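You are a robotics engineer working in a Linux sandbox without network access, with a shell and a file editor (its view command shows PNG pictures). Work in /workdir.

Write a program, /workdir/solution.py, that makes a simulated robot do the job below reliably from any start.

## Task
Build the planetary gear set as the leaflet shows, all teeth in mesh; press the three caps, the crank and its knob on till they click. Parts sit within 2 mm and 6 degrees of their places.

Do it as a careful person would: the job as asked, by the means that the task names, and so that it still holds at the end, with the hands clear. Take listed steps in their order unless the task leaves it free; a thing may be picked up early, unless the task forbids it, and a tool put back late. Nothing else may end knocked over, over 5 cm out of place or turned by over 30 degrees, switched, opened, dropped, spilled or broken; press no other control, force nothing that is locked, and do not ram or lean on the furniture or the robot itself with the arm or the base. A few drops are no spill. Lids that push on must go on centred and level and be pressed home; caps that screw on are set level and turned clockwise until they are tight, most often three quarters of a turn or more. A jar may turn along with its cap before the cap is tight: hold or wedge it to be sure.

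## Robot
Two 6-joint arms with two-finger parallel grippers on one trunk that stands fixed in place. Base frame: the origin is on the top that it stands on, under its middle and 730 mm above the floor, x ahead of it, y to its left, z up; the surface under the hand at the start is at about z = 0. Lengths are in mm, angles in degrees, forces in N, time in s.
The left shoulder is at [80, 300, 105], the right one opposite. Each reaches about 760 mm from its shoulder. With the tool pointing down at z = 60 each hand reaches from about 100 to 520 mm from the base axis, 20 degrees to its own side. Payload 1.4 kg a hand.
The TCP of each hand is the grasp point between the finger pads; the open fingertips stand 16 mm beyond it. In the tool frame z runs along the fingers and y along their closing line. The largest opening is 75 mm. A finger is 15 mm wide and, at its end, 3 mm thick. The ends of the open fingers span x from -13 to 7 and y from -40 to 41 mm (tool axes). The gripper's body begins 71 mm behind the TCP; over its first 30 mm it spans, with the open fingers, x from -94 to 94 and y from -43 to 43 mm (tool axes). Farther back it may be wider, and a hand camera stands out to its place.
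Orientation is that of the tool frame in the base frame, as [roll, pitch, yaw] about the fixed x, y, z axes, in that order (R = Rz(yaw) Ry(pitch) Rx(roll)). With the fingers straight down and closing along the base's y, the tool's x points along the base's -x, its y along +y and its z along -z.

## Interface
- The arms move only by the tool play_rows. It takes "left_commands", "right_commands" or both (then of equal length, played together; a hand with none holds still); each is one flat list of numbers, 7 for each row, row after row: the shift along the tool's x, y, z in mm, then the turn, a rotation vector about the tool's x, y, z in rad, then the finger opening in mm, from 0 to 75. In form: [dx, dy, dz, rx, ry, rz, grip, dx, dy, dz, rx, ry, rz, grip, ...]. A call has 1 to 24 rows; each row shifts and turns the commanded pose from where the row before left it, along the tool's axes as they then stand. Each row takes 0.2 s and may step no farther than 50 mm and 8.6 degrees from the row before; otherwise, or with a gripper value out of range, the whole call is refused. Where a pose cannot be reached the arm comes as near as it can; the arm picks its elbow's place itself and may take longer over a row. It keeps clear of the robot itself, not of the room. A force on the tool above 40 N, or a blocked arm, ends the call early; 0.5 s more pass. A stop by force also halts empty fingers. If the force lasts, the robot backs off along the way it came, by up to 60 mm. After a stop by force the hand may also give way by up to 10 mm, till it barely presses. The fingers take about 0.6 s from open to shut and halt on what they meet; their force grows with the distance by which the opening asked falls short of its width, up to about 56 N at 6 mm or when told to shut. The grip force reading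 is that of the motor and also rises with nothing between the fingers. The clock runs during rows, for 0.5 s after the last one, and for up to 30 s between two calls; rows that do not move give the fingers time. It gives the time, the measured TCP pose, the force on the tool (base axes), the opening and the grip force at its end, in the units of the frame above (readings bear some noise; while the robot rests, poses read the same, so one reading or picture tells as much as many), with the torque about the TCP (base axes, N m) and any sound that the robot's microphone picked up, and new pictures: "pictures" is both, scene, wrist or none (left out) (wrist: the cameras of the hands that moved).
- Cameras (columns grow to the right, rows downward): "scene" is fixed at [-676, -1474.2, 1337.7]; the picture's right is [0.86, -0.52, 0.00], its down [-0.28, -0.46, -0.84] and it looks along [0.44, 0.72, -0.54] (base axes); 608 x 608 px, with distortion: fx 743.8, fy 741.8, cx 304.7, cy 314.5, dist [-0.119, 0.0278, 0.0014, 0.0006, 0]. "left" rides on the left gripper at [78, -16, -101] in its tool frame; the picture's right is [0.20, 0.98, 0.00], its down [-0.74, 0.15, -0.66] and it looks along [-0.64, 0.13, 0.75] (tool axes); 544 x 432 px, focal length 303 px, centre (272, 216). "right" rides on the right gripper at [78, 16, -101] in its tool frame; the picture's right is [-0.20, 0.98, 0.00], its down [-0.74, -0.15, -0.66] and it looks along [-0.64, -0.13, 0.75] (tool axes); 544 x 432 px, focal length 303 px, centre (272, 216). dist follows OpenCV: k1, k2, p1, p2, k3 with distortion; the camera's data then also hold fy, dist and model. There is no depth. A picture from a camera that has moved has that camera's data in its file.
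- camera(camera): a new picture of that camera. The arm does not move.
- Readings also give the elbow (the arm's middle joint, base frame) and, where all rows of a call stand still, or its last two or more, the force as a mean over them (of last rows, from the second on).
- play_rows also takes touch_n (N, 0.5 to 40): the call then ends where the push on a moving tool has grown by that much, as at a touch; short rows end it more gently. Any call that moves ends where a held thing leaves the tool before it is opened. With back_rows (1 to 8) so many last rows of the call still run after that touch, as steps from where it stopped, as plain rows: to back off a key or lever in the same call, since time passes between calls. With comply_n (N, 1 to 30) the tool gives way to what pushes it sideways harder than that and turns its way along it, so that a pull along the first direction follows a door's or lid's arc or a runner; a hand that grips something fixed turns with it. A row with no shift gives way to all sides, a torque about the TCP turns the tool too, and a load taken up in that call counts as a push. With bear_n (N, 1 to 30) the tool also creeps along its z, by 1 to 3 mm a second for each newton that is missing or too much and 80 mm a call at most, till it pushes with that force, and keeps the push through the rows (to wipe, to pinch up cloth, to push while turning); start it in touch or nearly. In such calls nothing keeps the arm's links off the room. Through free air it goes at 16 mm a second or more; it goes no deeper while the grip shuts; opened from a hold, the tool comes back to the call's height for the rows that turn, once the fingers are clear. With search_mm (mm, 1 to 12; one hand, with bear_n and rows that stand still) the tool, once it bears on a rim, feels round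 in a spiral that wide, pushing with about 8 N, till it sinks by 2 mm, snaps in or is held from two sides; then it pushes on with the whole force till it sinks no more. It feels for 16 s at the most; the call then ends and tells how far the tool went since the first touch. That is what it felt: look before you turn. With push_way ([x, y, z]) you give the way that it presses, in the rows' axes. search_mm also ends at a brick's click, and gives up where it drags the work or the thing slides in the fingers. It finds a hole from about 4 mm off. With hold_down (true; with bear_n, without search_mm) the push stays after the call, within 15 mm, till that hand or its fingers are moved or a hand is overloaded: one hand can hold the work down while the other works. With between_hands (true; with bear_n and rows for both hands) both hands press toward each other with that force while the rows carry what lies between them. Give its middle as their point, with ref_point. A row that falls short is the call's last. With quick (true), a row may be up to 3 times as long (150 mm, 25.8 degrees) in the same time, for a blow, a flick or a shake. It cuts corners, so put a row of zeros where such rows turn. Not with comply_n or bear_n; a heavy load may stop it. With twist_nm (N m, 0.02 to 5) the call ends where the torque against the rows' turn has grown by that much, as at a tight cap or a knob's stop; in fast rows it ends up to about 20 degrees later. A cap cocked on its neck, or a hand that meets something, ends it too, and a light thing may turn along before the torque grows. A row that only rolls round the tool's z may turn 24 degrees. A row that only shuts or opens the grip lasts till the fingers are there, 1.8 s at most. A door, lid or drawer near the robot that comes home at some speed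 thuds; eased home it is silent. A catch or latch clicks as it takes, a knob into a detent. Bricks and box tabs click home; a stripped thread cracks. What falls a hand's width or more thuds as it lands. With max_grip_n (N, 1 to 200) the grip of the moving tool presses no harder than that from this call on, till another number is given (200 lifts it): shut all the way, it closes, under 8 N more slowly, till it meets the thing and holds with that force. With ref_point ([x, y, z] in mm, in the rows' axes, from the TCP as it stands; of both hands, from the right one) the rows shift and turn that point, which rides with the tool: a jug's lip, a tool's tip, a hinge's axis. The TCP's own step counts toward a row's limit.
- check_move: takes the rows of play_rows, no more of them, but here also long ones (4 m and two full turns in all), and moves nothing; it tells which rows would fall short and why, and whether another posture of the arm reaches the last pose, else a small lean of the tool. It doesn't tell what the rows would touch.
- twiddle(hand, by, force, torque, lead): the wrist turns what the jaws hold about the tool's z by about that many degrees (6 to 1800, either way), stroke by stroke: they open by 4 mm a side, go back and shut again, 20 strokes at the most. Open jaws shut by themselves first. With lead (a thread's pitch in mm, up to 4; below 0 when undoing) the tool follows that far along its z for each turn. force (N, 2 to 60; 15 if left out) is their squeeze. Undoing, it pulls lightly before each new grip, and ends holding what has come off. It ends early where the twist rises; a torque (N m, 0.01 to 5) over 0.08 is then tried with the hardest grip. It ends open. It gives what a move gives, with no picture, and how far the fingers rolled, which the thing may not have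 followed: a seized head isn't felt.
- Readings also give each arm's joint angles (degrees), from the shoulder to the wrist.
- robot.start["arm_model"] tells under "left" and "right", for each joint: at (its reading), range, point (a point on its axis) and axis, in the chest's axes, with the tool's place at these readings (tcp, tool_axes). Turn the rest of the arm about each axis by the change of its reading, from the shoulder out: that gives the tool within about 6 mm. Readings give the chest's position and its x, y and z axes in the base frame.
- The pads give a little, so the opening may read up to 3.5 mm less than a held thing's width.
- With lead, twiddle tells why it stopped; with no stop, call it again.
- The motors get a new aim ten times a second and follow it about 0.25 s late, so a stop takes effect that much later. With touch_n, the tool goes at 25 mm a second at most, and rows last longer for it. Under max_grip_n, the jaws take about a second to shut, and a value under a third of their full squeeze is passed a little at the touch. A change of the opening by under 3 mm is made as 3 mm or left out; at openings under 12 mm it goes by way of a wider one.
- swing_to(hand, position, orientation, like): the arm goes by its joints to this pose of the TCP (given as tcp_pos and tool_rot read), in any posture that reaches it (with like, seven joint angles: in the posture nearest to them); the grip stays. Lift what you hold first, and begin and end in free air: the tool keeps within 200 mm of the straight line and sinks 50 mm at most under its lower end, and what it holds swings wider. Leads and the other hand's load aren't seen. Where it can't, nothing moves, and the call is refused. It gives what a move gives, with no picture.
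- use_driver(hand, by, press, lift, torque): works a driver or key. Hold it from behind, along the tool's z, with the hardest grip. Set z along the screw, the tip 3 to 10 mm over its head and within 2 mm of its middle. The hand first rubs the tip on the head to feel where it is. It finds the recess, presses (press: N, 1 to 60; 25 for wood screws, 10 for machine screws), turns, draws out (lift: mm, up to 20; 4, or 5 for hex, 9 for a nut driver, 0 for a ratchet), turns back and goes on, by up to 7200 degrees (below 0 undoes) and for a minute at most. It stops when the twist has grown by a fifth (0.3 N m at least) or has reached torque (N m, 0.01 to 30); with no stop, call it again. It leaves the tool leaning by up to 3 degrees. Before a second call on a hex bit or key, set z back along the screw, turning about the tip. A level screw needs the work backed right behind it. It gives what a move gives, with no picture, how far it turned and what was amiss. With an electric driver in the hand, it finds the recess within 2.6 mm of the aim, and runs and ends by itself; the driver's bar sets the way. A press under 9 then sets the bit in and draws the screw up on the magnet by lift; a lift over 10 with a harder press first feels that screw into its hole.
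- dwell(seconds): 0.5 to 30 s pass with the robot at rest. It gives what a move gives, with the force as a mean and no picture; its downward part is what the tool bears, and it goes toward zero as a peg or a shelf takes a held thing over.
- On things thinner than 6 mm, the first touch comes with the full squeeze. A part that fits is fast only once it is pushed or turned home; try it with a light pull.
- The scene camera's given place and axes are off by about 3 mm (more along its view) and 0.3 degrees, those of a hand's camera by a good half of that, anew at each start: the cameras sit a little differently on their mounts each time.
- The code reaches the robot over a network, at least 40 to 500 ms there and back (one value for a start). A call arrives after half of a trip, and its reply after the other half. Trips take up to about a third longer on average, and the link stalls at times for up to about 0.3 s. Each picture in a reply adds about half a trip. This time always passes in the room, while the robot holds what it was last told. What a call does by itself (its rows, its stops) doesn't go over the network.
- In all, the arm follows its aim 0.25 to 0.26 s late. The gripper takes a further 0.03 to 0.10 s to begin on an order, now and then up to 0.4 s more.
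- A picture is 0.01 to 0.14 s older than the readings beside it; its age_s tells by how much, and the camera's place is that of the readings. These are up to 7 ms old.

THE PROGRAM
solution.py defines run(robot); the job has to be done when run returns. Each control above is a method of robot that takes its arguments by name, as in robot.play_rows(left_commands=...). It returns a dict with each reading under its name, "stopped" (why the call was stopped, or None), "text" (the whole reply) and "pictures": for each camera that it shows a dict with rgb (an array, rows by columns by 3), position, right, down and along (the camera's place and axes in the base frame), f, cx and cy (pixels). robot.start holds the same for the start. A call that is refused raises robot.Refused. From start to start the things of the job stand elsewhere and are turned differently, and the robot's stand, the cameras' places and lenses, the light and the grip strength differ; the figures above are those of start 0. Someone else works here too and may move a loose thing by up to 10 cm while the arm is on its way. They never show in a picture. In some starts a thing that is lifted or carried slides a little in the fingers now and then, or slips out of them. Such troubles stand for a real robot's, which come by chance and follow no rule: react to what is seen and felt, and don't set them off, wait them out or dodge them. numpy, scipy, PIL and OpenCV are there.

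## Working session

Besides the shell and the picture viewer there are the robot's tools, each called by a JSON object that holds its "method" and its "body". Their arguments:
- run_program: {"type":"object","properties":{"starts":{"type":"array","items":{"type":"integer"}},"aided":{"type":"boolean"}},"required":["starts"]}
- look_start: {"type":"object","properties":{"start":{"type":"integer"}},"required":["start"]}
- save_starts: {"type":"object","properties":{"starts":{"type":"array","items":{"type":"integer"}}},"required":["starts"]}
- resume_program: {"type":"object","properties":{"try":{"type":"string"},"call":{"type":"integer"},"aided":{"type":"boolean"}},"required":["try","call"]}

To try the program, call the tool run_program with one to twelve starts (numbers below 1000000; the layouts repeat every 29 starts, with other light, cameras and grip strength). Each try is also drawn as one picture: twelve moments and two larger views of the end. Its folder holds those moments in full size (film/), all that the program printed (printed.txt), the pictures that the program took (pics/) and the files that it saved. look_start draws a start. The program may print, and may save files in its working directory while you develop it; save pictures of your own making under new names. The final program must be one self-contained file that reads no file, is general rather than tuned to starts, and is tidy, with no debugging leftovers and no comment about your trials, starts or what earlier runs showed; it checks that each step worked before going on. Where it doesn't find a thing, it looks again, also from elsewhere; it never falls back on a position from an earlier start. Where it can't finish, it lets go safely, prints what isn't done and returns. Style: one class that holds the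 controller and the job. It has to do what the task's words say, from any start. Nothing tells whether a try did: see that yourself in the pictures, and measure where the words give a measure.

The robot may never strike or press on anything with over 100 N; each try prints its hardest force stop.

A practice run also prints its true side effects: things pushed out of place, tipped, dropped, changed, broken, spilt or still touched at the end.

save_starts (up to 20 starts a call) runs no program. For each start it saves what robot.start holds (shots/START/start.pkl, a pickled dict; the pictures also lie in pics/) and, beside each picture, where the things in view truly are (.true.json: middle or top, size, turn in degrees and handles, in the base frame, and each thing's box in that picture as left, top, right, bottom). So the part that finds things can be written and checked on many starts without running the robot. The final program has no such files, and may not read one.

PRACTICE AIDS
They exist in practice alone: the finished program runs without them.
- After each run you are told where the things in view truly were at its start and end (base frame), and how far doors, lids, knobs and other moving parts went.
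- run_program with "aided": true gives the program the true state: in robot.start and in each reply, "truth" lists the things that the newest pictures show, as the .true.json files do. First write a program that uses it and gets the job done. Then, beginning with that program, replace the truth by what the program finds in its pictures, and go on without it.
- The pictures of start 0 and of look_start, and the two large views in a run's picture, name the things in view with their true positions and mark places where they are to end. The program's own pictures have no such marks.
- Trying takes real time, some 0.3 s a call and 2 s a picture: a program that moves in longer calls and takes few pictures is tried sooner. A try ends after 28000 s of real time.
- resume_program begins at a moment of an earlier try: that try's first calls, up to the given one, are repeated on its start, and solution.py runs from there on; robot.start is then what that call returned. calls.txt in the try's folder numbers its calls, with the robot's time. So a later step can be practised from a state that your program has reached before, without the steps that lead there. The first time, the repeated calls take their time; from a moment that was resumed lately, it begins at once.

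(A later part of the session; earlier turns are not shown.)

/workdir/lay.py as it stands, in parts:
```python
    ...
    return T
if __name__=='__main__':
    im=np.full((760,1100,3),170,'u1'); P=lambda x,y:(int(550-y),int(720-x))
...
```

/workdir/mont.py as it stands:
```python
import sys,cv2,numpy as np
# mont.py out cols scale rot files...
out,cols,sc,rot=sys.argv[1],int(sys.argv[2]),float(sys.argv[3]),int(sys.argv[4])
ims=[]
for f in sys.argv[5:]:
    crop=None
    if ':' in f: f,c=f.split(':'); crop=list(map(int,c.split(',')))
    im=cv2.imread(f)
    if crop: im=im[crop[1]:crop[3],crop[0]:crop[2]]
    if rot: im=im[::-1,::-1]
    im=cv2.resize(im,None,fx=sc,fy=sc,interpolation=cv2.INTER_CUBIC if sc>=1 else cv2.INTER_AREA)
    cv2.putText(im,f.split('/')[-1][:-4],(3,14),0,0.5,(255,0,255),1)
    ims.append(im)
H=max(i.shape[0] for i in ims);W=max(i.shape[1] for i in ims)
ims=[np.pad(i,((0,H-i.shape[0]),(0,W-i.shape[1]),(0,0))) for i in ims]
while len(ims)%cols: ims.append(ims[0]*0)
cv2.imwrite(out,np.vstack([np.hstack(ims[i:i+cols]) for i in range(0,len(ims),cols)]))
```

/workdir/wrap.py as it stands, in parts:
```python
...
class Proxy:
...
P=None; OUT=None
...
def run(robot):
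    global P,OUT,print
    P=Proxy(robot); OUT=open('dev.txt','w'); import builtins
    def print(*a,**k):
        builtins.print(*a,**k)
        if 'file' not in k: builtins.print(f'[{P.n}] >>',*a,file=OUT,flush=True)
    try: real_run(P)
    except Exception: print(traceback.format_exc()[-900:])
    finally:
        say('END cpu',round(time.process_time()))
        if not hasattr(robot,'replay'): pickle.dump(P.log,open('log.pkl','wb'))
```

{"method": "run_program", "body": {"starts": [3]}}

```text
start 3: the program ran to its end; ended at 659 s after 502 calls; force stops 0; side effects: pg cap2 is still touched; pg ring is still touched; picture: runs/011_start3/film.png
truly, at the start (base frame, mm): gear base middle [401.0, 70.0, 18.0], turned -81.0 degrees; ring gear middle [433.0, 229.0, 6.0], turned -87.0 degrees; planet gear middle [333.0, -41.0, 6.0], turned -138.0 degrees; planet gear middle [398.0, -196.0, 6.0], turned 162.0 degrees; planet gear middle [335.0, -111.0, 6.0], turned -157.0 degrees; sun gear middle [185.0, -93.0, 21.0], turned 114.0 degrees; planet carrier middle [418.0, -69.0, 4.0], turned 126.0 degrees; pin cap middle [295.0, -214.0, 6.0], turned -144.0 degrees; pin cap middle [476.0, -154.0, 6.0], turned -86.0 degrees; pin cap middle [390.0, -142.0, 6.0], turned 164.0 degrees; crank arm middle [258.0, -121.0, 9.0], turned 113.0 degrees; crank knob middle [277.0, 123.0, 7.0], turned 152.0 degrees; vise head middle [390.0, -305.0, 23.0], turned -98.0 degrees; square stem middle [485.0, -330.0, 60.0], turned -90.0 degrees; brass sleeve middle [400.0, -375.0, 18.0], turned -82.0 degrees; rotary crank middle [317.0, -319.0, 12.0], turned -80.0 degrees
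truly, at the end (base frame, mm): gear base middle [308.0, -465.0, 173.0], turned 177.0 degrees; ring gear middle [309.0, -466.0, 170.0], turned -149.0 degrees; planet gear middle [286.0, -449.0, 159.0], turned -6.0 degrees; sun gear middle [304.0, -463.0, 183.0], turned -15.0 degrees; planet carrier middle [300.0, -460.0, 176.0], turned 56.0 degrees; pin cap middle [305.0, -436.0, 164.0], turned 154.0 degrees; pin cap middle [488.0, -169.0, 6.0], turned -81.0 degrees; pin cap middle [279.0, -445.0, 178.0], turned -172.0 degrees; crank arm middle [258.0, -121.0, 9.0], turned 113.0 degrees; crank knob middle [277.0, 123.0, 7.0], turned 152.0 degrees; knurled nut middle [320.0, -400.0, 7.0], turned 90.0 degrees; jaw shaft middle [305.0, -530.0, 24.0], turned 90.0 degrees; rotary crank middle [317.0, -319.0, 12.0], turned -80.0 degrees; brass sleeve middle [400.0, -375.0, 18.0], turned -82.0 degrees; vise head middle [390.0, -305.0, 23.0], turned -98.0 degrees; vise pedestal middle [420.0, -520.0, 16.0], turned -90.0 degrees
Setback: the planet gear did not go on
Setback: the planet gear did not go on
Setback: the set is not to be seen
Setback: the pin cap does not show in the fingers
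Setback: the pin cap does not show in the fingers
Setback: the pin cap does not show in the fingers
Setback: the pin cap does not show in the fingers
Setback: the pin cap does not show in the fingers
Setback: the pin cap does not show in the fingers
Setback: the pin cap does not show in the fingers
Setback: the pin cap does not show in the fingers
Setback: the pin cap does not show in the fingers
```

```bash
cd /workdir && cut -c1-220 runs/011_start3/dev.txt | head -150
```

```text
[28 46] SURVEY 1 sightings 63 cpu 10
[28 46]     base (403.4,68.8,0.0 h8.8 t0.0) 6.11 [ 0.57 -0.57]
[28 46]     ring gear (433.9,228.4,0.0 h12.3 t0.0) 2.87 
[28 46]     planet carrier (422.9,-68.7,0.0 h95.9 t0.0) 5.65 
[28 46]     sun gear (183.3,-95.4,0.0 h23.8 t0.0) 3.84 [ 0.23 -0.1  -0.13]
[28 46]     crank (262.8,-140.9,0.0 h112.4 t0.0) 3.55 
[28 46]     planet gear (331.8,-44.3,0.0 h11.6 t0.0) 5.31 
[28 46]     planet gear (334.1,-115.4,0.0 h22.3 t0.0) 4.29 
[28 46]     planet gear (396.5,-201.7,0.0 h11.2 t0.0) 4.11 
[28 46]     pin cap (388.3,-146.3,0.0 h5.6 t0.0) 2.71 
[28 46]     pin cap (474.5,-159.5,0.0 h1.0 t0.0) 1.93 
[28 46]     pin cap (292.7,-219.5,0.0 h-10.5 t0.0) 1.6 
[28 46]     crank knob (274.5,125.0,0.0 h151.9 t0.0) 3.23 [ 0. -0.]
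[28 46]     left [ 0.45 -0.79  0.24 -0.22  0.68 -1.98  0.05  0.04 -0.04  0.01 -0.12  0.43  0.2 ] [-0.61  1.53  3.08  0.1   0.08 -0.01]
[28 46]     right [-0.98 -0.08  0.2   0.79 -0.6  -4.06  0.02  0.01 -0.32  0.01  0.14 -0.47  2.43] [-0.6   1.06  0.18 -0.08  0.17  0.04]
[28 46] PLAN ring gear (433.9,228.4,0.0 h12.3 t0.0) left (481,244,18 yaw-73 pitch-0) rest None cpu 10
[30 60]   find (432.3,229.0,0.0 h12.3 t0.0) moved 1.7 
[32 63]       ['touch_n'] 6 z 35.1 F [-0.4, -0.4, 0.2] o 27.0  
[34 63]   find (432.8,229.5,0.0 h12.5 t0.0) moved 0.6 
[35 65]       ['touch_n'] 3 z 19.1 F [0.4, 0.8, 0.8] o 27.0  
[37 66]   find (432.9,229.9,0.0 h12.7 t0.0) moved 0.5 
[40 70]   load [-7.86  0.59 -0.82 -0.16  0.37  3.7 ] o 12.5 
[42 74]   load [ 0.   -0.01 -0.02 -0.05 -0.08  0.05] o 12.5 
[42 74]   set (398.8,69.8,0.5 h8.6 t0.2) 0.98/169 [] [ 1.15 -1.15]
[45 78]       ['touch_n'] 8 z 34.1 F [0.1, 0.5, 0.0] o 12.5  
[48 80]   load [ 0.07  0.05 -0.01 -0.01  0.06  0.09] o 12.5 
[48 80]   set (399.2,70.1,0.8 h8.9 t0.1) 0.97/101 [] [ 1.58 -1.58]
[54 84]   load [0.01 0.02 0.04 0.01 0.01 0.05] o 12.5 
[54 84]   set (399.5,69.9,0.7 h9.0 t0.1) 0.97/99 [] [ 2. -2.]
[54 84]   lined (0.0,0.0,8.0 h30.0 t0.0) (428,110,32 yaw-42 pitch0) [-0.46  0.26  7.82  0.13 -0.06 -0.23]
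[55 86]       ['touch_n'] 3 z 29.4 F [1.5, 0.3, 0.0] o 12.5  
[56 87]       ['touch_n'] 2 z 26.0 F [0.4, -1.3, 0.4] o 12.5  
[57 88]       ['touch_n'] 1 z 25.9 F [5.6, -2.5, 2.3] o 12.5  
[57 88]   lowered 1.2 [-0.01 -0.85  1.22 -0.15 -0.26 -0.01]
[60 90]   set (398.7,69.7,0.5 h8.8 t0.1) 0.97/121 0.91/513 [30.2] [ 2.33 -2.33]
[60 90] SEAT ring gear [ -0.03   0.27   0.64   0.23   0.39   0.01   0.92 519.  ] False
[60 90] PLAN planet gear (331.8,-44.3,0.0 h11.6 t0.0) left (331,-45,20 yaw27 pitch-0) rest None cpu 12
[62 96]   find (330.6,-41.7,0.0 h11.8 t0.0) moved 2.9 
[64 99]       ['touch_n'] 6 z 38.9 F [1.4, -1.1, 0.5] o 47.5  
[66 100]   find (331.2,-42.0,0.0 h11.9 t0.0) moved 0.6 
[69 104]       ['touch_n'] 3 z 25.4 F [0.1, -0.8, 1.5] o 47.5  
[71 104]   find (331.7,-42.0,0.0 h11.9 t0.0) moved 0.5 
[75 110]   load [ 0.1   0.38 -0.27 -0.04 -0.58  0.27] o 31.9 
[78 119]   load [ 0.43 -0.03 -0.28  0.17  0.36 -0.  ] o 31.9 
[78 119]   set (399.0,70.0,0.9 h9.3 t0.1) 1.00/87 0.83/378 [29.7] [ 2.46 -2.46]
[81 122]       ['touch_n'] 2 z 63.0 F [1.4, -1.8, 0.3] o 31.9  
[85 125]   load [ 0.06  0.02 -0.26  0.07  0.58  0.07] o 31.9 
[85 125]   set (398.4,68.3,0.9 h9.1 t0.1) 1.00/86 0.83/381 [29.9] [ 2.61 -2.61]
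[93 131]   load [ 0.17 -0.01 -0.21  0.14  0.3   0.01] o 31.9 
[93 131]   set (399.2,69.6,0.7 h9.3 t0.2) 1.00/81 0.83/372 [29.7] [ 2.79 -2.79]
[98 135]   load [ 0.07 -0.05 -0.14  0.05  0.16  0.01] o 31.9 
[98 135]   set (399.3,69.5,0.5 h9.4 t0.1) 1.00/77 0.83/376 [29.8] [ 2.97 -2.97]
[106 142]   lined (-15.0,-26.0,8.0 h-135.5 t0.0) (389,41,57 yaw-111 pitch1) [ 0.56 -0.92 31.63 -0.29 -0.28  0.  ]
[107 143]       ['touch_n'] 3 z 52.5 F [0.6, 0.9, 0.7] o 31.9  
[108 144]       ['touch_n'] 3 z 48.2 F [-0.4, 0.0, 0.1] o 31.9  
[109 145]       ['touch_n'] 2 z 42.8 F [-0.1, -0.1, 0.3] o 31.9  
[110 146]       ['touch_n'] 2 z 38.4 F [0.9, -0.5, 1.8] o 31.9  
[111 147]       ['touch_n'] 2 z 33.6 F [-2.2, 2.1, 0.0] o 31.9  
[111 147]   lowered 7.5 [0.4  0.58 7.47 0.03 0.03 0.09]
[114 150]   set (397.8,70.5,0.7 h8.7 t0.1) 1.00/87 0.87/429 0.88/140 [29.2, -137.6] 
[114 150] SEAT planet gear [ -0.03  -0.13   0.03  -0.32  -0.14  -0.06   0.88 140.  ] False
[114 150] PLAN planet gear (332.4,-114.0,0.0 h22.7 t0.0) left (332,-114,20 yaw-172 pitch-5) rest None cpu 14
[116 153]   find (331.8,-111.8,0.0 h22.4 t0.0) moved 2.4 
[121 159]       ['touch_n'] 8 z 36.6 F [0.8, -2.3, 1.2] o 46.7  
[124 161]   find (333.0,-111.8,0.0 h22.7 t0.0) moved 1.3 
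[127 164]       ['touch_n'] 3 z 23.4 F [-0.5, -1.7, 1.2] o 46.7  
[129 165]   find (333.0,-112.1,0.0 h22.6 t0.0) moved 0.3 
[132 169]   load [-0.44  0.28 -0.38 -0.2  -0.2  -1.21] o 31.9 
[135 176]   load [ 0.01  0.15 -0.17 -0.12  0.68  0.52] o 31.9 
[135 176]   set (398.2,71.9,0.1 h8.9 t0.2) 0.81/120 0.88/382 0.95/35 [29.0, -138.8] 
[137 178]       ['touch_n'] 2 z 62.3 F [-3.4, 1.7, -0.8] o 31.9  
[140 180]   load [-0.09  0.05 -0.01  0.47  0.01  0.35] o 31.9 
[140 180]   set (398.7,71.4,-0.1 h8.5 t0.3) 0.90/133 0.89/373 0.95/42 [29.3, -138.4] 
[142 182]   lined (-15.0,26.0,8.0 h132.9 t0.0) (379,95,58 yaw-54 pitch-5) [-0.01 -0.04 30.88 -0.25  0.19 -0.01]
[143 183]       ['touch_n'] 3 z 54.7 F [0.0, -0.2, 0.5] o 31.9  
[144 185]       ['touch_n'] 3 z 47.7 F [1.1, -0.2, 0.4] o 31.9  
[145 186]       ['touch_n'] 2 z 42.9 F [-5.1, 4.0, -0.3] o 31.9  
[146 187]       ['touch_n'] 3 z 39.1 F [4.6, -2.7, 0.8] o 31.9  
[147 188]       ['touch_n'] 2 z 32.4 F [1.5, -1.7, -0.3] o 31.9  
[147 188]   lowered 4.6 [-0.52  0.39  4.59  0.24  0.19 -0.03]
[150 191]   set (396.2,72.2,0.2 h9.6 t0.3) 0.99/148 0.86/337 0.96/52 0.78/138 [30.0, -138.7, 135.3] 
[150 191] SEAT planet gear [  0.15  -0.11  -0.73   0.4    0.59  -0.08   0.79 140.  ] False
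[150 191] PLAN planet gear (396.4,-197.3,0.0 h11.6 t0.0) right (391,-200,18 yaw27 pitch25) rest None cpu 17
[155 207]   find (395.9,-198.1,0.0 h11.8 t0.0) moved 0.9 
[157 210]       ['touch_n'] 6 z 36.4 F [-0.6, 0.5, 0.9] o 47.1  
[159 211]   find (395.8,-198.2,0.0 h11.7 t0.0) moved 0.1 
[160 212]       ['touch_n'] 3 z 21.0 F [1.0, -0.4, 0.7] o 47.1  
[162 213]   find (395.7,-197.7,0.0 h11.7 t0.0) moved 0.6 
[167 219]   load [-0.14 -0.28 -0.24 -0.09 -0.71  0.31] o 31.9 
[170 228]   load [ 0.02 -0.05  0.04 -0.06  0.52 -0.08] o 31.9 
[170 228]   set (394.5,70.3,1.3 h9.6 t0.4) 0.94/32 0.85/268 0.80/86 0.84/68 [29.9, -137.8, 135.2] 
[173 232]       ['touch_n'] 3 z 67.2 F [3.1, 3.3, 0.6] o 31.9  
[177 234]   load [-0.16 -0.02  0.1  -0.06 -0.24 -0.23] o 31.9 
[177 234]   set (395.0,69.6,0.4 h9.2 t0.0) 0.93/39 0.88/259 0.72/99 0.72/71 [30.0, -138.0, 135.1] 
[186 242]   load [-0.03 -0.1  -0.15 -0.09 -0.47 -0.12] o 31.9 
[186 242]   set (395.5,69.6,0.5 h9.0 t0.2) 0.92/36 0.86/256 0.66/91 0.75/69 [30.2, -138.1, 135.0] 
[187 243]   lined (30.0,0.0,8.0 h-14.4 t0.0) (419,74,57 yaw9 pitch24) [ 0.12 -0.08 30.4   0.03 -0.12 -0.23]
[188 244]       ['touch_n'] 2 z 57.8 F [-5.7, -6.9, -2.0] o 31.9  
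[189 245]       ['touch_n'] 3 z 57.9 F [2.8, 4.7, 4.9] o 31.9  
[189 245]   lowered 26.5 [ 0.65  1.32 26.46  0.15 -0.31  0.22]
[190] >> Setback: the planet gear did not go on
[192 248]   load [ 0.12  0.1   0.06 -0.14  0.47  0.25] o 31.9 
[192 248]   set (396.1,69.4,0.1 h9.1 t0.2) 0.94/31 0.88/268 0.75/100 0.78/69 [30.1, -138.0, 135.1] 
[194 250]       ['touch_n'] 2 z 60.9 F [2.4, 3.1, 1.0] o 31.9  
[196 251]   load [-0.06 -0.09 -0.03 -0.11 -0.14 -0.25] o 31.9 
[196 251]   set (395.5,70.0,0.6 h9.1 t0.0) 0.88/35 0.88/258 0.68/93 0.77/73 [30.3, -138.2, 135.1] 
[201 255]   load [ 0.02  0.01  0.01  0.03 -0.08  0.  ] o 31.9 
[201 255]   set (394.8,70.9,0.4 h9.3 t0.1) 0.95/35 0.87/257 0.67/93 0.77/72 [30.2, -138.1, 135.3] 
[205 258]   load [-0.06 -0.03 -0.04 -0.11 -0.1   0.02] o 31.9 
[205 258]   set (394.5,70.9,0.1 h9.3 t0.1) 0.94/34 0.90/263 0.71/95 0.76/71 [30.3, -138.1, 135.1] 
[208 262]   lined (30.0,0.0,8.0 h-14.2 t0.0) (418,75,56 yaw10 pitch24) [-0.05 -0.04 30.45 -0.16 -0.06  0.12]
[209 263]       ['touch_n'] 2 z 58.4 F [3.3, 3.2, 2.2] o 31.9  
[210 264]       ['touch_n'] 3 z 57.9 F [2.4, 2.3, 2.7] o 31.9  
[210 264]   lowered 26.6 [ 0.78  0.7  26.62  0.33 -0.42  0.03]
[211] >> Setback: the planet gear did not go on
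[213 266]   load [ 0.22  0.07  0.04 -0.05  0.87  0.25] o 31.9 
[213 266]   set (394.9,71.2,-0.1 h9.4 t0.2) 0.97/28 0.87/269 0.71/82 0.84/67 [30.1, -137.8, 135.1] 
[217 270]       ['touch_n'] 3 z 67.6 F [-4.7, -7.1, -2.1] o 31.9  
[220 272]   load [-0.06 -0.01 -0.05  0.14 -0.97 -0.38] o 31.9 
[220 272]   set (395.8,69.8,0.5 h9.0 t0.1) 0.93/37 0.91/266 0.71/95 0.73/70 [30.2, -137.9, 135.2] 
[226 277]   load [-0.05  0.    0.02  0.01  0.6   0.  ] o 31.9 
[226 277]   set (396.3,69.5,0.2 h8.9 t0.0) 0.86/32 0.87/256 0.65/89 0.72/75 [30.4, -138.0, 135.1] 
[230 281]   lined (30.0,0.0,8.0 h-13.9 t0.0) (420,73,57 yaw10 pitch25) [ 0.2  -0.17 30.98  0.18 -0.16  0.08]
[231 282]       ['touch_n'] 2 z 61.0 F [-4.7, -5.9, -1.6] o 31.9  
[232 283]       ['touch_n'] 3 z 57.2 F [0.4, 0.1, 1.1] o 31.9  
[233 284]       ['touch_n'] 3 z 49.2 F [1.8, 2.8, 0.0] o 31.9  
[234 286]       ['touch_n'] 3 z 44.8 F [1.2, 2.3, -0.6] o 31.9  
[235 287]       ['touch_n'] 3 z 39.4 F [-3.5, -3.5, -0.5] o 31.9  
[235 287]   lowered 7.9 [ 0.7  -1.33  7.87 -0.02  0.02 -0.21]
[238 289]   set (395.5,69.7,-0.0 h8.4 t0.2) 0.80/20 0.92/234 0.71/79 0.81/63 0.12/15 [30.2, -137.4, 135.3, -13.9] 
[238 289] SEAT planet gear [ -0.04   0.13   7.4    0.82  -0.76  -0.32   0.87 109.  ] False
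[238 289] PLAN sun gear (183.3,-95.4,0.0 h23.8 t0.0) left (181,-96,32 yaw24 pitch-0) rest None cpu 23
[243 308]   find (237.5,-45.1,0.0 h16.8 t0.0) moved 74.0 [ 0. -0. -0.]
[244 310] PLAN sun gear (237.5,-45.1,0.0 h16.8 t0.0) left (235,-46,32 yaw17 pitch-0) rest None cpu 24
[246 311]   find (237.8,-45.3,0.0 h17.9 t0.0) moved 0.8 [ 0.09 -0.07 -0.02]
[249 316]       ['touch_n'] 6 z 53.0 F [0.1, -0.4, 1.2] o 28.5  
[251 316]   find (237.4,-45.7,0.0 h17.9 t0.0) moved 0.6 [ 0.16 -0.15 -0.01]
[252 318]       ['touch_n'] 3 z 36.1 F [0.7, -1.1, 1.1] o 28.5  
[254 319]   find (236.6,-45.6,0.0 h17.9 t0.0) moved 0.8 [ 0.23 -0.27  0.03]
[259 324]   load [ 0.49  0.36 -0.13  0.03  1.56  0.04] o 14.1 [ 0.41 -0.31 -0.1 ]
[261 328]   load [ 0.14  0.   -0.22  0.16 -0.4   0.09] o 14.1 [ 0.66 -0.41 -0.25]
[261 328]   set (395.0,71.8,-0.1 h9.1 t0.4) 0.91/135 0.91/410 0.75/139 0.83/141 0.00/0 [29.5, -138.2, 135.1, -13.9] 
[264 332]       ['touch_n'] 4 z 66.5 F [5.3, -3.0, 1.0] o 14.1  
[265 332]   load [-0.01 -0.03 -0.04 -0.12 -0.14 -0.  ] o 14.1 [ 0.78 -0.42 -0.36]
[265 332]   set (395.0,71.8,0.1 h9.2 t0.4) 0.93/142 0.91/401 0.74/129 0.80/117 0.00/0 [29.4, -138.0, 135.2, -13.9] 
[270 337]   lined (0.0,0.0,8.0 h0.6 t0.0) (392,71,63 yaw10 pitch0) [-0.29  0.22 23.84 -0.04  0.09  0.03]
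[271 338]       ['touch_n'] 3 z 61.2 F [-0.2, 0.1, 0.8] o 14.1  
[272 339]       ['touch_n'] 3 z 55.1 F [-2.4, 1.2, -1.4] o 14.1  
[273 340]       ['touch_n'] 3 z 51.1 F [-3.9, 3.4, -0.4] o 14.1  
[274 342]       ['touch_n'] 3 z 45.7 F [1.5, -2.3, 0.8] o 14.1  
```

View /workdir/runs/011_start3/film.png

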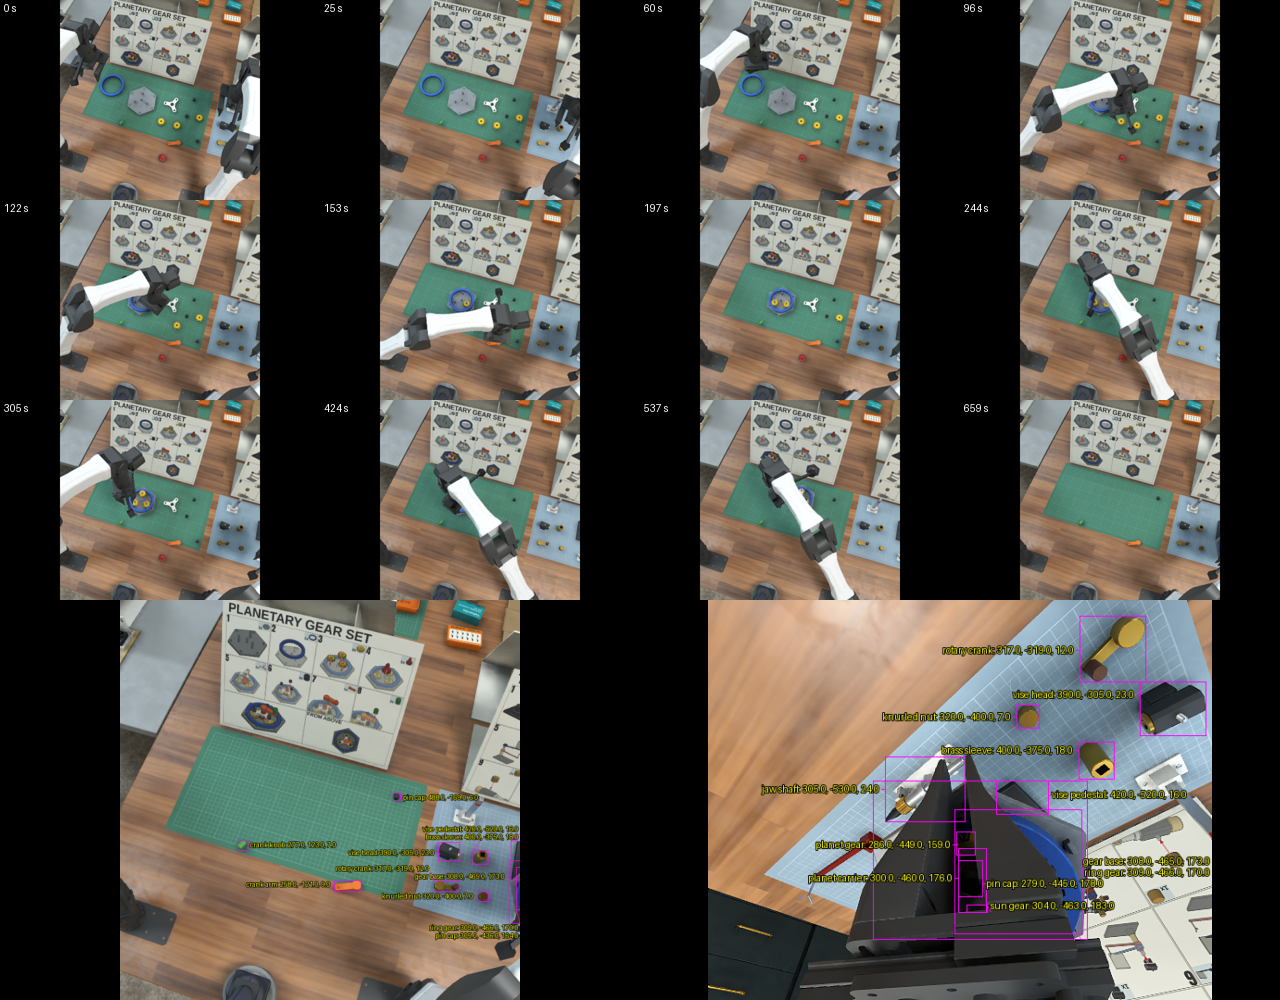

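```bash
cd /workdir && cut -c1-260 runs/011_start3/dev.txt | sed -n '151,260p' | grep -v "^\[[0-9 ]*\]     [a-z]"
```

```text
[275 343]       ['touch_n'] 2 z 42.3 F [0.0, 0.4, 0.9] o 14.1  
[276 344]       ['touch_n'] 1 z 40.7 F [-0.6, -0.2, 0.4] o 14.1  
[276 344]   lowered 0.4 [-0.07  0.33  0.38  0.03 -0.2   0.03]
[279 346]   set (394.0,71.9,0.1 h9.1 t0.3) 0.96/149 0.88/394 0.71/110 0.77/112 0.75/46 0.73/110 [29.5, -136.7, 134.6, -16.3, 0.6] 
[279 346] SEAT sun gear [  0.28   0.03  -0.46  -0.22  -0.38  -0.06   0.71 104.  ] False
[279 346] PLAN planet carrier (420.3,-64.3,0.0 h96.3 t0.0) right (394,-83,17 yaw36 pitch10) rest None cpu 27
[284 362]   find (419.1,-65.4,0.0 h96.2 t0.0) moved 1.6 
[289 368]       ['touch_n'] 7 z 36.5 F [-0.4, 0.1, 0.8] o 29.6  
[292 369]   find (419.6,-65.8,0.0 h96.3 t0.0) moved 0.7 
[293 371]       ['touch_n'] 3 z 21.1 F [-2.9, -1.1, 0.7] o 29.6  
[296 373]   find (419.9,-65.7,0.0 h96.2 t0.0) moved 0.3 
[299 377]   load [-0.   -0.15 -0.04 -0.09  0.17 -0.  ] o 15.6 
[301 382]   load [ 0.07  0.12  0.    0.15 -0.11  0.14] o 15.6 
[301 382]   set (392.5,72.3,0.2 h9.3 t0.2) 0.94/150 0.93/300 0.58/68 0.65/65 0.88/44 0.53/55 [29.2, -136.7, 134.3, -14.2, 2.3] 
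[303 385]       ['touch_n'] 5 z 64.3 F [0.9, 0.0, -0.2] o 15.6  
[306 387]   load [ 0.01  0.   -0.14 -0.21  0.23  0.34] o 15.6 
[306 387]   set (392.8,72.0,0.6 h9.1 t0.3) 0.99/151 0.93/262 0.52/57 0.77/59 0.89/33 0.37/20 [29.3, -136.7, 133.9, -15.1, 2.3] 
[307 388]   lined (0.0,0.0,20.0 h120.0 t0.0) (381,42,61 yaw70 pitch10) [-0.22  0.07 23.78  0.01  0.1  -0.03]
[308 390]       ['touch_n'] 3 z 60.3 F [4.1, 2.6, 0.0] o 15.6  
[309 390]       ['touch_n'] 2 z 55.1 F [2.8, 2.2, 0.5] o 15.6  
[310 392]       ['touch_n'] 3 z 51.6 F [1.7, 1.9, 1.3] o 15.6  
[311 393]       ['touch_n'] 2 z 45.3 F [3.1, 2.1, 1.8] o 15.6  
[312 394]       ['touch_n'] 2 z 45.4 F [-6.3, -6.8, -1.8] o 15.6  
[312 394]   lowered 4.7 [ 0.88 -0.52  4.65  0.11 -0.16 -0.07]
[315 396]   set (393.6,72.0,0.1 h9.5 t0.4) 0.94/145 0.94/294 0.55/60 0.87/47 0.88/43 0.90/37 0.79/112 [29.3, -136.7, 134.2, -15.2, 2.3, 120.2] 
[315 396] SEAT planet carrier [  0.01   0.01   0.19   0.49  -0.21   0.15   0.8  114.  ] False
[315 396] PLAN pin cap (386.2,-143.1,0.0 h34.2 t0.0) right (385,-144,18 yaw34 pitch-0) rest None cpu 30
[317 401]   find (385.9,-144.2,0.0 h32.4 t0.0) moved 1.2 
[319 404]       ['touch_n'] 6 z 38.7 F [0.0, 0.6, 1.5] o 28.5  
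[321 405]   find (385.9,-143.5,0.0 h26.0 t0.0) moved 0.7 
[322 407]       ['touch_n'] 3 z 20.7 F [0.4, 0.2, -0.4] o 28.5  
[324 408]   find (385.5,-143.1,0.0 h36.9 t0.0) moved 0.6 
[331 415]   load [-1.26 -0.32 -0.    0.07 -0.23  0.24] o 12.9 
[334 423]   load [-0.09 -0.06  0.12  0.02  0.1   0.1 ] o 12.9 
[334 423]   set (391.6,72.3,0.3 h9.6 t0.3) 0.98/152 0.89/355 0.71/72 0.95/40 0.70/65 0.86/31 0.86/195 [29.7, -136.7, 133.6, -15.4, 0.5, 120.0] 
[336 426]       ['touch_n'] 6 z 64.1 F [-0.4, 0.3, -0.8] o 12.9  
[338 427]   load [-0.04  0.29  0.11 -0.05  0.2  -0.48] o 12.9 
[338 427]   set (392.3,71.4,0.8 h9.4 t0.3) 0.97/149 0.88/329 0.66/57 0.96/26 0.66/62 0.92/34 0.83/150 [29.7, -137.0, 133.7, -14.7, 0.5, 120.1] 
[342 431]   lined (-15.0,-26.0,27.6 h150.0 t0.0) (384,42,58 yaw159 pitch0) [ 0.06  0.01 11.11  0.19  0.02 -0.3 ]
[343 432]       ['touch_n'] 2 z 57.7 F [0.5, 0.2, 0.7] o 12.9  
[344 434]       ['touch_n'] 3 z 51.2 F [-4.6, -3.2, -0.6] o 12.9  
[344 434]   lowered 0.6 [ 0.44 -0.67  0.6  -0.25  0.01  0.1 ]
[345 437]       ['bear_n', 'push_way'] 12 z 47.1 F [-3.2, 0.7, 18.7] o 12.9  heard: snap
[348 440]   set (392.3,71.4,0.8 h9.4 t0.3) None [29.7, -137.0, 133.7, -14.7, 0.5, 120.1] 
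[348] >> Setback: the set is not to be seen
[379 496]   set (392.3,71.4,0.8 h9.4 t0.3) None [29.7, -137.0, 133.7, -14.7, 0.5, 120.1] 
[379 496] SURVEY 2 sightings 204 cpu 41
[379 496] PLAN pin cap (292.7,-216.0,0.0 h-3.5 t0.0) right (292,-216,18 yaw-3 pitch-5) rest None cpu 41
[382 512]   find (290.9,-215.5,0.0 h-1.2 t0.0) moved 1.8 
[384 515]       ['touch_n'] 6 z 34.4 F [-0.4, -0.1, 1.0] o 28.1  
[386 516]   find (292.0,-215.8,0.0 h-1.1 t0.0) moved 1.1 
[389 519]       ['touch_n'] 2 z 20.2 F [-1.1, -0.6, 1.1] o 28.1  
[391 520]   find (291.9,-214.7,0.0 h8.0 t0.0) moved 1.1 
[398 527]   load [-0.22 -0.23  0.13  0.07 -0.4   0.4 ] o 12.9 
[401 535]   load [-0.14 -0.04  0.18  0.02 -0.51  0.09] o 12.9 
[401 535]   set (430.6,-6.0,0.6 h7.7 t0.3) 0.99/91 0.91/403 0.79/99 0.88/91 0.90/113 0.89/8 0.74/174 0.97/35 [29.6, -136.7, 134.1, -15.0, 0.5, 119.7] 
[403 538]       ['touch_n'] 6 z 60.4 F [1.5, 2.3, -0.3] o 12.9  
[405] >> Setback: the pin cap does not show in the fingers
[409 552]   load [-0.05 -0.21  0.03  0.04 -0.14  0.4 ] o 12.9 
[409 552]   set (431.6,-7.4,-0.0 h7.3 t0.2) 0.86/146 0.90/308 0.00/0 0.76/92 0.82/64 0.96/22 0.87/116 0.78/14 [29.4, -136.7, 134.5, -15.5, 1.7, 120.2] 
[412 556]       ['touch_n'] 5 z 63.9 F [0.7, 1.3, 0.1] o 12.9  
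[415 558]   load [-1.24 -0.17  1.64  0.26  1.71  0.92] o 12.9 
[415 558]   set (431.3,-7.2,-0.1 h7.4 t0.3) 0.91/155 0.94/286 0.00/0 0.72/73 0.84/65 0.96/23 0.93/80 0.00/0 [29.2, -136.7, 134.1, -15.6, 0.4, 119.8] 
[424 566]   load [-0.57  0.03  0.22  0.01  2.89 -0.16] o 12.9 
[424 566]   set (430.7,-6.7,0.2 h7.5 t0.1) 0.96/162 0.95/290 0.00/0 0.67/68 0.84/62 1.00/24 0.95/80 0.00/0 [29.1, -136.7, 134.3, -15.6, 1.0, 119.9] 
[429 570]   load [-1.21 -0.12 -0.1   0.    7.76  1.39] o 12.9 
[429 570]   set (430.8,-6.9,-0.3 h7.5 t0.2) 0.96/165 0.94/277 0.00/0 0.64/64 0.88/60 0.96/26 0.94/80 0.50/4 [29.2, -136.7, 134.3, -15.7, 1.1, 119.8] 
[432 572]   load [ 0.19  0.19 -0.11 -0.03 -0.44 -0.61] o 12.9 
[432 572]   set (431.0,-7.3,-0.2 h7.5 t0.2) 0.94/159 0.97/280 0.00/0 0.56/55 0.94/60 0.88/22 0.94/77 0.82/9 [29.1, -136.7, 134.9, -15.5, 1.4, 120.1] 
[436 576]   lined (-15.0,26.0,27.6 h-75.0 t0.0) (411,23,58 yaw-65 pitch6) [ 0.07  0.31 10.46 -0.02 -0.01 -0.14]
[437 578]       ['touch_n'] 3 z 57.0 F [6.8, 5.7, 1.5] o 12.9  
[438 579]       ['touch_n'] 3 z 55.4 F [-5.7, -5.4, -0.9] o 12.9  
[439 580]       ['touch_n'] 2 z 53.8 F [-6.2, -5.7, -1.2] o 12.9  
[440 581]       ['touch_n'] 2 z 53.5 F [0.5, 1.8, 3.4] o 12.9  
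[440 581]   lowered 2.6 [ 0.94  0.31  2.58  0.28 -0.21  0.08]
[441 584]       ['bear_n', 'push_way'] 12 z 44.2 F [-3.5, -2.4, 16.7] o 12.9  
[444 587]   set (433.3,-8.9,-0.9 h7.9 t0.3) 0.96/162 0.94/226 0.00/0 0.18/13 0.82/41 0.64/9 0.52/27 0.00/0 0.00/0 [28.8, -136.7, 134.9, -15.5, 1.4, 120.1] 
[444 587] SEAT pin cap [-0.02 -0.01  2.29  0.02 -0.06  0.01  0.1   2.  ] False
[444 587] PLAN pin cap (471.3,-156.1,0.0 h0.6 t0.0) right (470,-154,18 yaw121 pitch-20) rest None cpu 46
[447 598]   find (472.7,-159.1,0.0 h4.7 t0.0) moved 3.2 
[450 601]       ['touch_n'] 5 z 41.9 F [-1.1, -1.0, 1.5] o 28.1  
[459 608]   find (470.4,-161.5,0.0 h-1.8 t0.0) moved 3.3 
[463 612]       ['touch_n'] 3 z 29.6 F [0.6, 1.5, 3.1] o 27.7  
[472 619]   find (469.6,-163.6,0.0 h-10.2 t0.0) moved 2.3 
[483 630]   load [ 9.2  -0.64 -1.06  0.15 18.8   3.97] o 9.9 
[485] >> Setback: the pin cap does not show in the fingers
[487] >> Setback: the pin cap does not show in the fingers
[489] >> Setback: the pin cap does not show in the fingers
[491] >> Setback: the pin cap does not show in the fingers
[493] >> Setback: the pin cap does not show in the fingers
[495] >> Setback: the pin cap does not show in the fingers
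[497] >> Setback: the pin cap does not show in the fingers
[499] >> Setback: the pin cap does not show in the fingers
[502 659] END cpu 50
```

```bash
cd /workdir && cat > lg.py <<'EOF'
import pickle,sys,numpy as np
L=pickle.load(open(sys.argv[1]+'/log.pkl','rb'))
for i in range(int(sys.argv[2]),int(sys.argv[3])+1):
    e=L[i]; a=e['_args']
    if e['_name']!='play_rows': print(i,e['_name']); continue
    h='left' if 'left_commands' in a else 'right'; r=np.array(a[h+'_commands']).reshape(-1,7)
    print(i,e['clock'],h[0],len(r),r[:,:3].sum(0).round(1),np.degrees(r[:,3:6].sum(0)).round(1),r[-1,6],{k:v for k,v in a.items() if 'comm' not in k and k!='push_way'},e[h+'_tcp_pos'],e[h+'_tool_rot'],'F',e[h+'_wrist_force'],e[h+'_opening'],e[h+'_grip_force'],e['stopped'] or '',e.get('heard',''))
EOF
python lg.py runs/011_start3 342 349; python lg.py runs/011_start3 440 446; python -c "
import pickle;L=pickle.load(open('/workdir/runs/011_start3/log.pkl','rb'));print(L[345]['text'][-400:],list(L[345]))"; cd runs/011_start3/pics; python /workdir/mont.py /workdir/v/a.png 3 1 1 338_right.png 348_right.png 401_right.png 405_right.png 444_right.png 483_right.png
```

```text
Traceback (most recent call last):
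  File "/workdir/lg.py", line 2, in <module>
    L=pickle.load(open(sys.argv[1]+'/log.pkl','rb'))
                  ~~~~^^^^^^^^^^^^^^^^^^^^^^^^^^^^^
FileNotFoundError: [Errno 2] No such file or directory: 'runs/011_start3/log.pkl'
Traceback (most recent call last):
  File "/workdir/lg.py", line 2, in <module>
    L=pickle.load(open(sys.argv[1]+'/log.pkl','rb'))
                  ~~~~^^^^^^^^^^^^^^^^^^^^^^^^^^^^^
FileNotFoundError: [Errno 2] No such file or directory: 'runs/011_start3/log.pkl'
Traceback (most recent call last):
  File "<string>", line 2, in <module>
    import pickle;L=pickle.load(open('/workdir/runs/011_start3/log.pkl','rb'));print(L[345]['text'][-400:],list(L[345]))
                                ~~~~^^^^^^^^^^^^^^^^^^^^^^^^^^^^^^^^^^^^^^^^^
FileNotFoundError: [Errno 2] No such file or directory: '/workdir/runs/011_start3/log.pkl'
[ WARN:0@0.022] global loadsave.cpp:275 findDecoder imread_('338_right.png'): can't open/read file: check file path/integrity
Traceback (most recent call last):
  File "/workdir/mont.py", line 10, in <module>
    if rot: im=im[::-1,::-1]
               ~~^^^^^^^^^^^
TypeError: 'NoneType' object is not subscriptable
```

View /workdir/v/a.png

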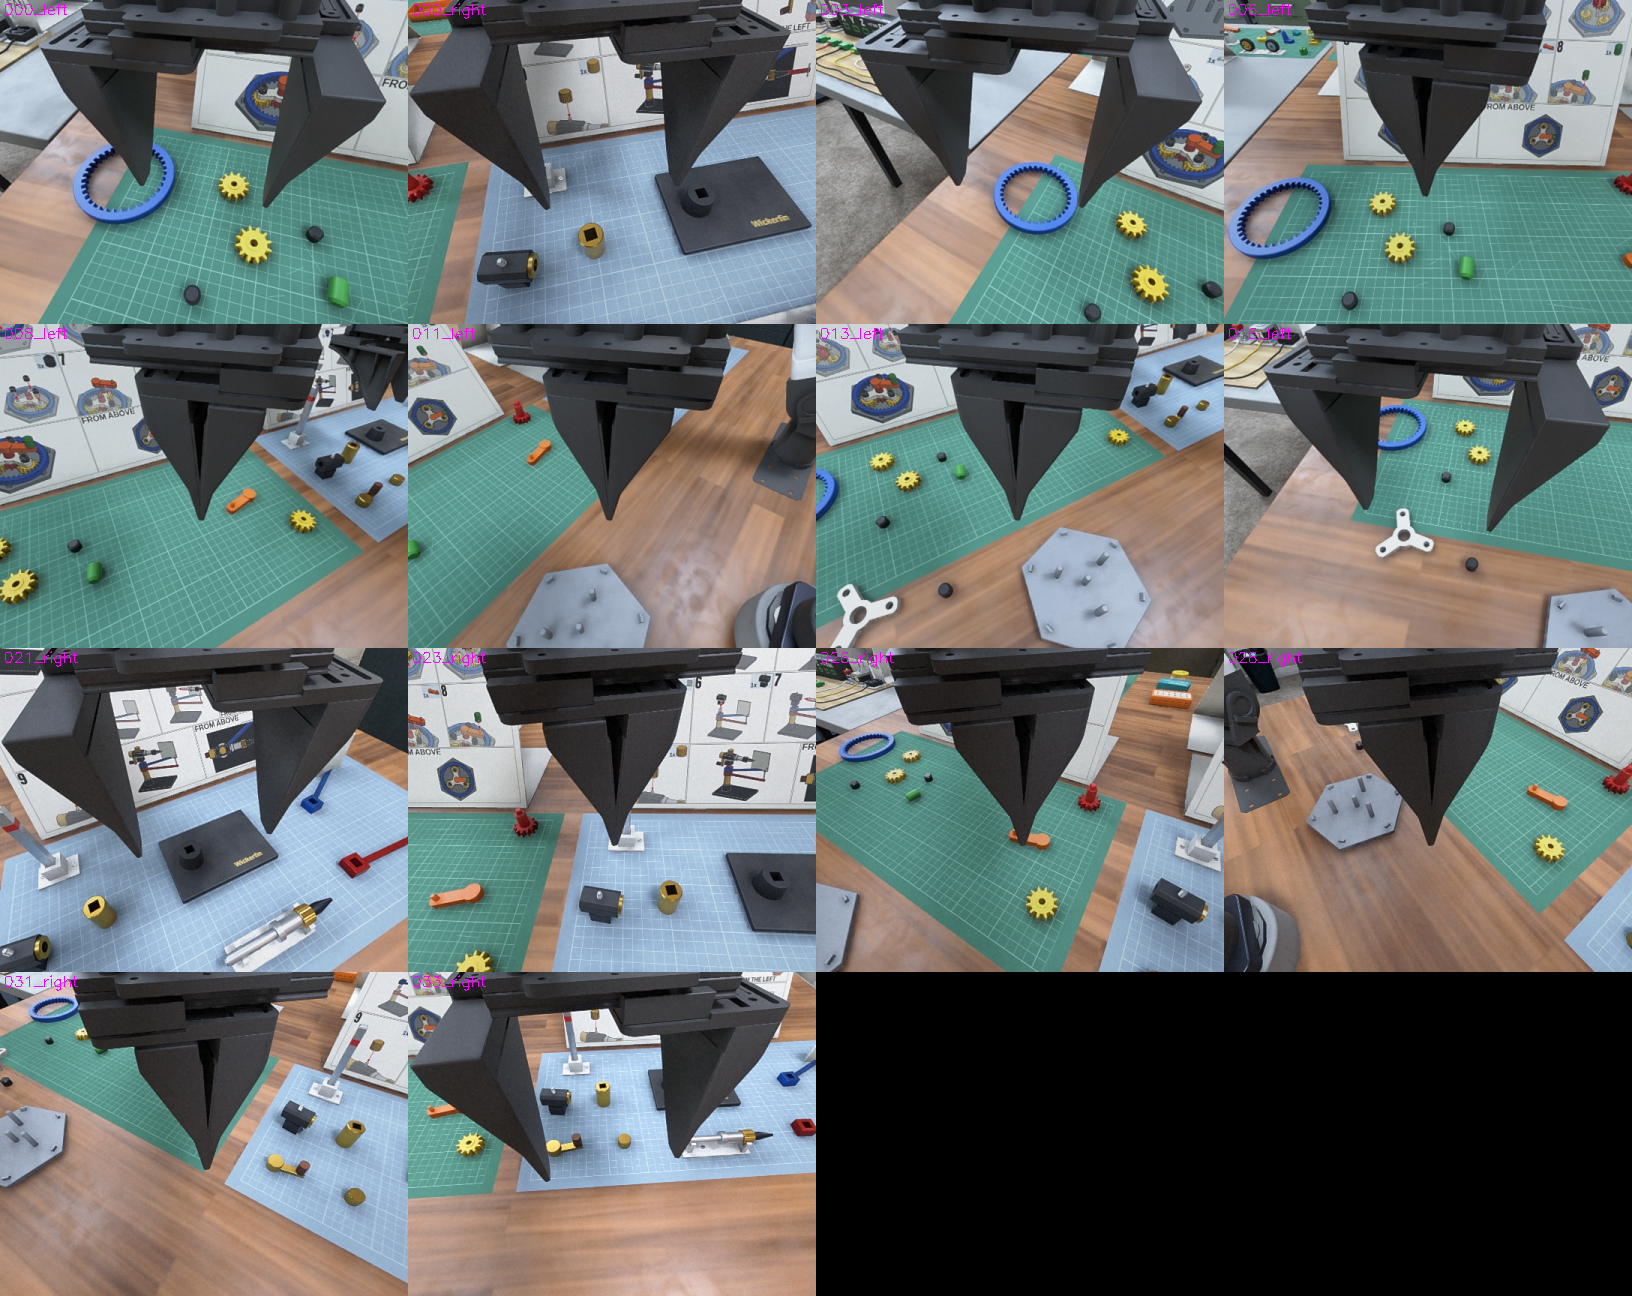

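```bash
cd /workdir && sed -i "s/if not hasattr(robot,'replay'): pickle/if type(robot).__name__!='Replay': pickle/" wrap.py; ls runs/011_start3; ls runs/011_start3/pics/*.png | wc -l; ls runs/011_start3/pics/*.png | xargs -n1 basename | tail -32 | tr '\n' ' '; sed -n '336,350p' runs/011_start3/calls.txt
```

```text
calls.txt
dev.txt
film
film.png
pics
printed.txt
room1.npy
room2.npy
solution.py
116
405_left.png 409_right.png 411_right.png 413_right.png 415_right.png 417_right.png 419_right.png 421_right.png 425_right.png 429_right.png 434_right.png 441_right.png 444_right.png 449_right.png 453_right.png 459_right.png 469_right.png 474_right.png 477_right.png 489_right.png 493_right.png 505_right.png 518_right.png 530_right.png 532_right.png 534_right.png 536_right.png 538_right.png 540_right.png 542_right.png 544_right.png 546_right.png 336 426.3 s play_rows
337 427.1 s play_rows
338 427.2 s camera
339 428.6 s play_rows
340 429.4 s play_rows
341 430.4 s play_rows
342 431.3 s play_rows
343 432.3 s play_rows
344 433.5 s play_rows
345 436.6 s play_rows
346 437.9 s play_rows
347 439.6 s play_rows
348 439.7 s camera
349 445.6 s play_rows
350 448.4 s play_rows
```

```bash
cd /workdir && df -h . | tail -1; du -sh runs/011_start3; cat > pic.py <<'EOF'
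"pic.py run cols scale call[:x0,y0,x1,y1]..."
import sys,glob,os,cv2,numpy as np
def pics(run):
    calls=[int(l.split()[0]) for l in open(run+'/calls.txt') if 'camera' in l]
    files=sorted((f for f in glob.glob(run+'/pics/*.png') if not os.path.basename(f).startswith('000')),key=lambda f:int(os.path.basename(f).split('_')[0]))
    return dict(zip(calls,files))
def rundir(s): return s if '/' in s else glob.glob('/workdir/runs/%03d_start%s'%(int(s.split('.')[0]),s.split('.')[1]))[0]
if __name__=='__main__':
    cols,sc=int(sys.argv[1]),float(sys.argv[2]); ims=[]
    for a in sys.argv[3:]:
        if '.' in a: P=pics(rundir(a)); continue
        n,*c=a.split(':'); n=max(k for k in P if k<=int(n)); im=cv2.imread(P[n])
        x0,y0,x1,y1=map(int,c[0].split(',')) if c and c[0] else (172,70,372,270) if c else (0,0,544,340)
        im=im[y0:y1,x0:x1][::-1,::-1]; im=(255*(im/255.)**.8).astype('u1')
        im=cv2.resize(im,None,fx=sc,fy=sc,interpolation=cv2.INTER_CUBIC if sc>=1 else cv2.INTER_AREA); cv2.putText(im,str(n),(3,14),0,0.5,(255,0,255),1); ims.append(im)
    H=max(i.shape[0] for i in ims);W=max(i.shape[1] for i in ims)
    ims=[np.pad(i,((0,H-i.shape[0]),(0,W-i.shape[1]),(0,0))) for i in ims]
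    while len(ims)%cols: ims.append(ims[0]*0)
    cv2.imwrite('/workdir/v/a.png',np.vstack([np.hstack(ims[i:i+cols]) for i in range(0,len(ims),cols)]))
EOF
rm v/a.png; python pic.py 3 0.9 11.3 338 348 401 405 444 483
```

```text
/dev/vda        252G  2.0G   80G   3% /
46M	runs/011_start3
```

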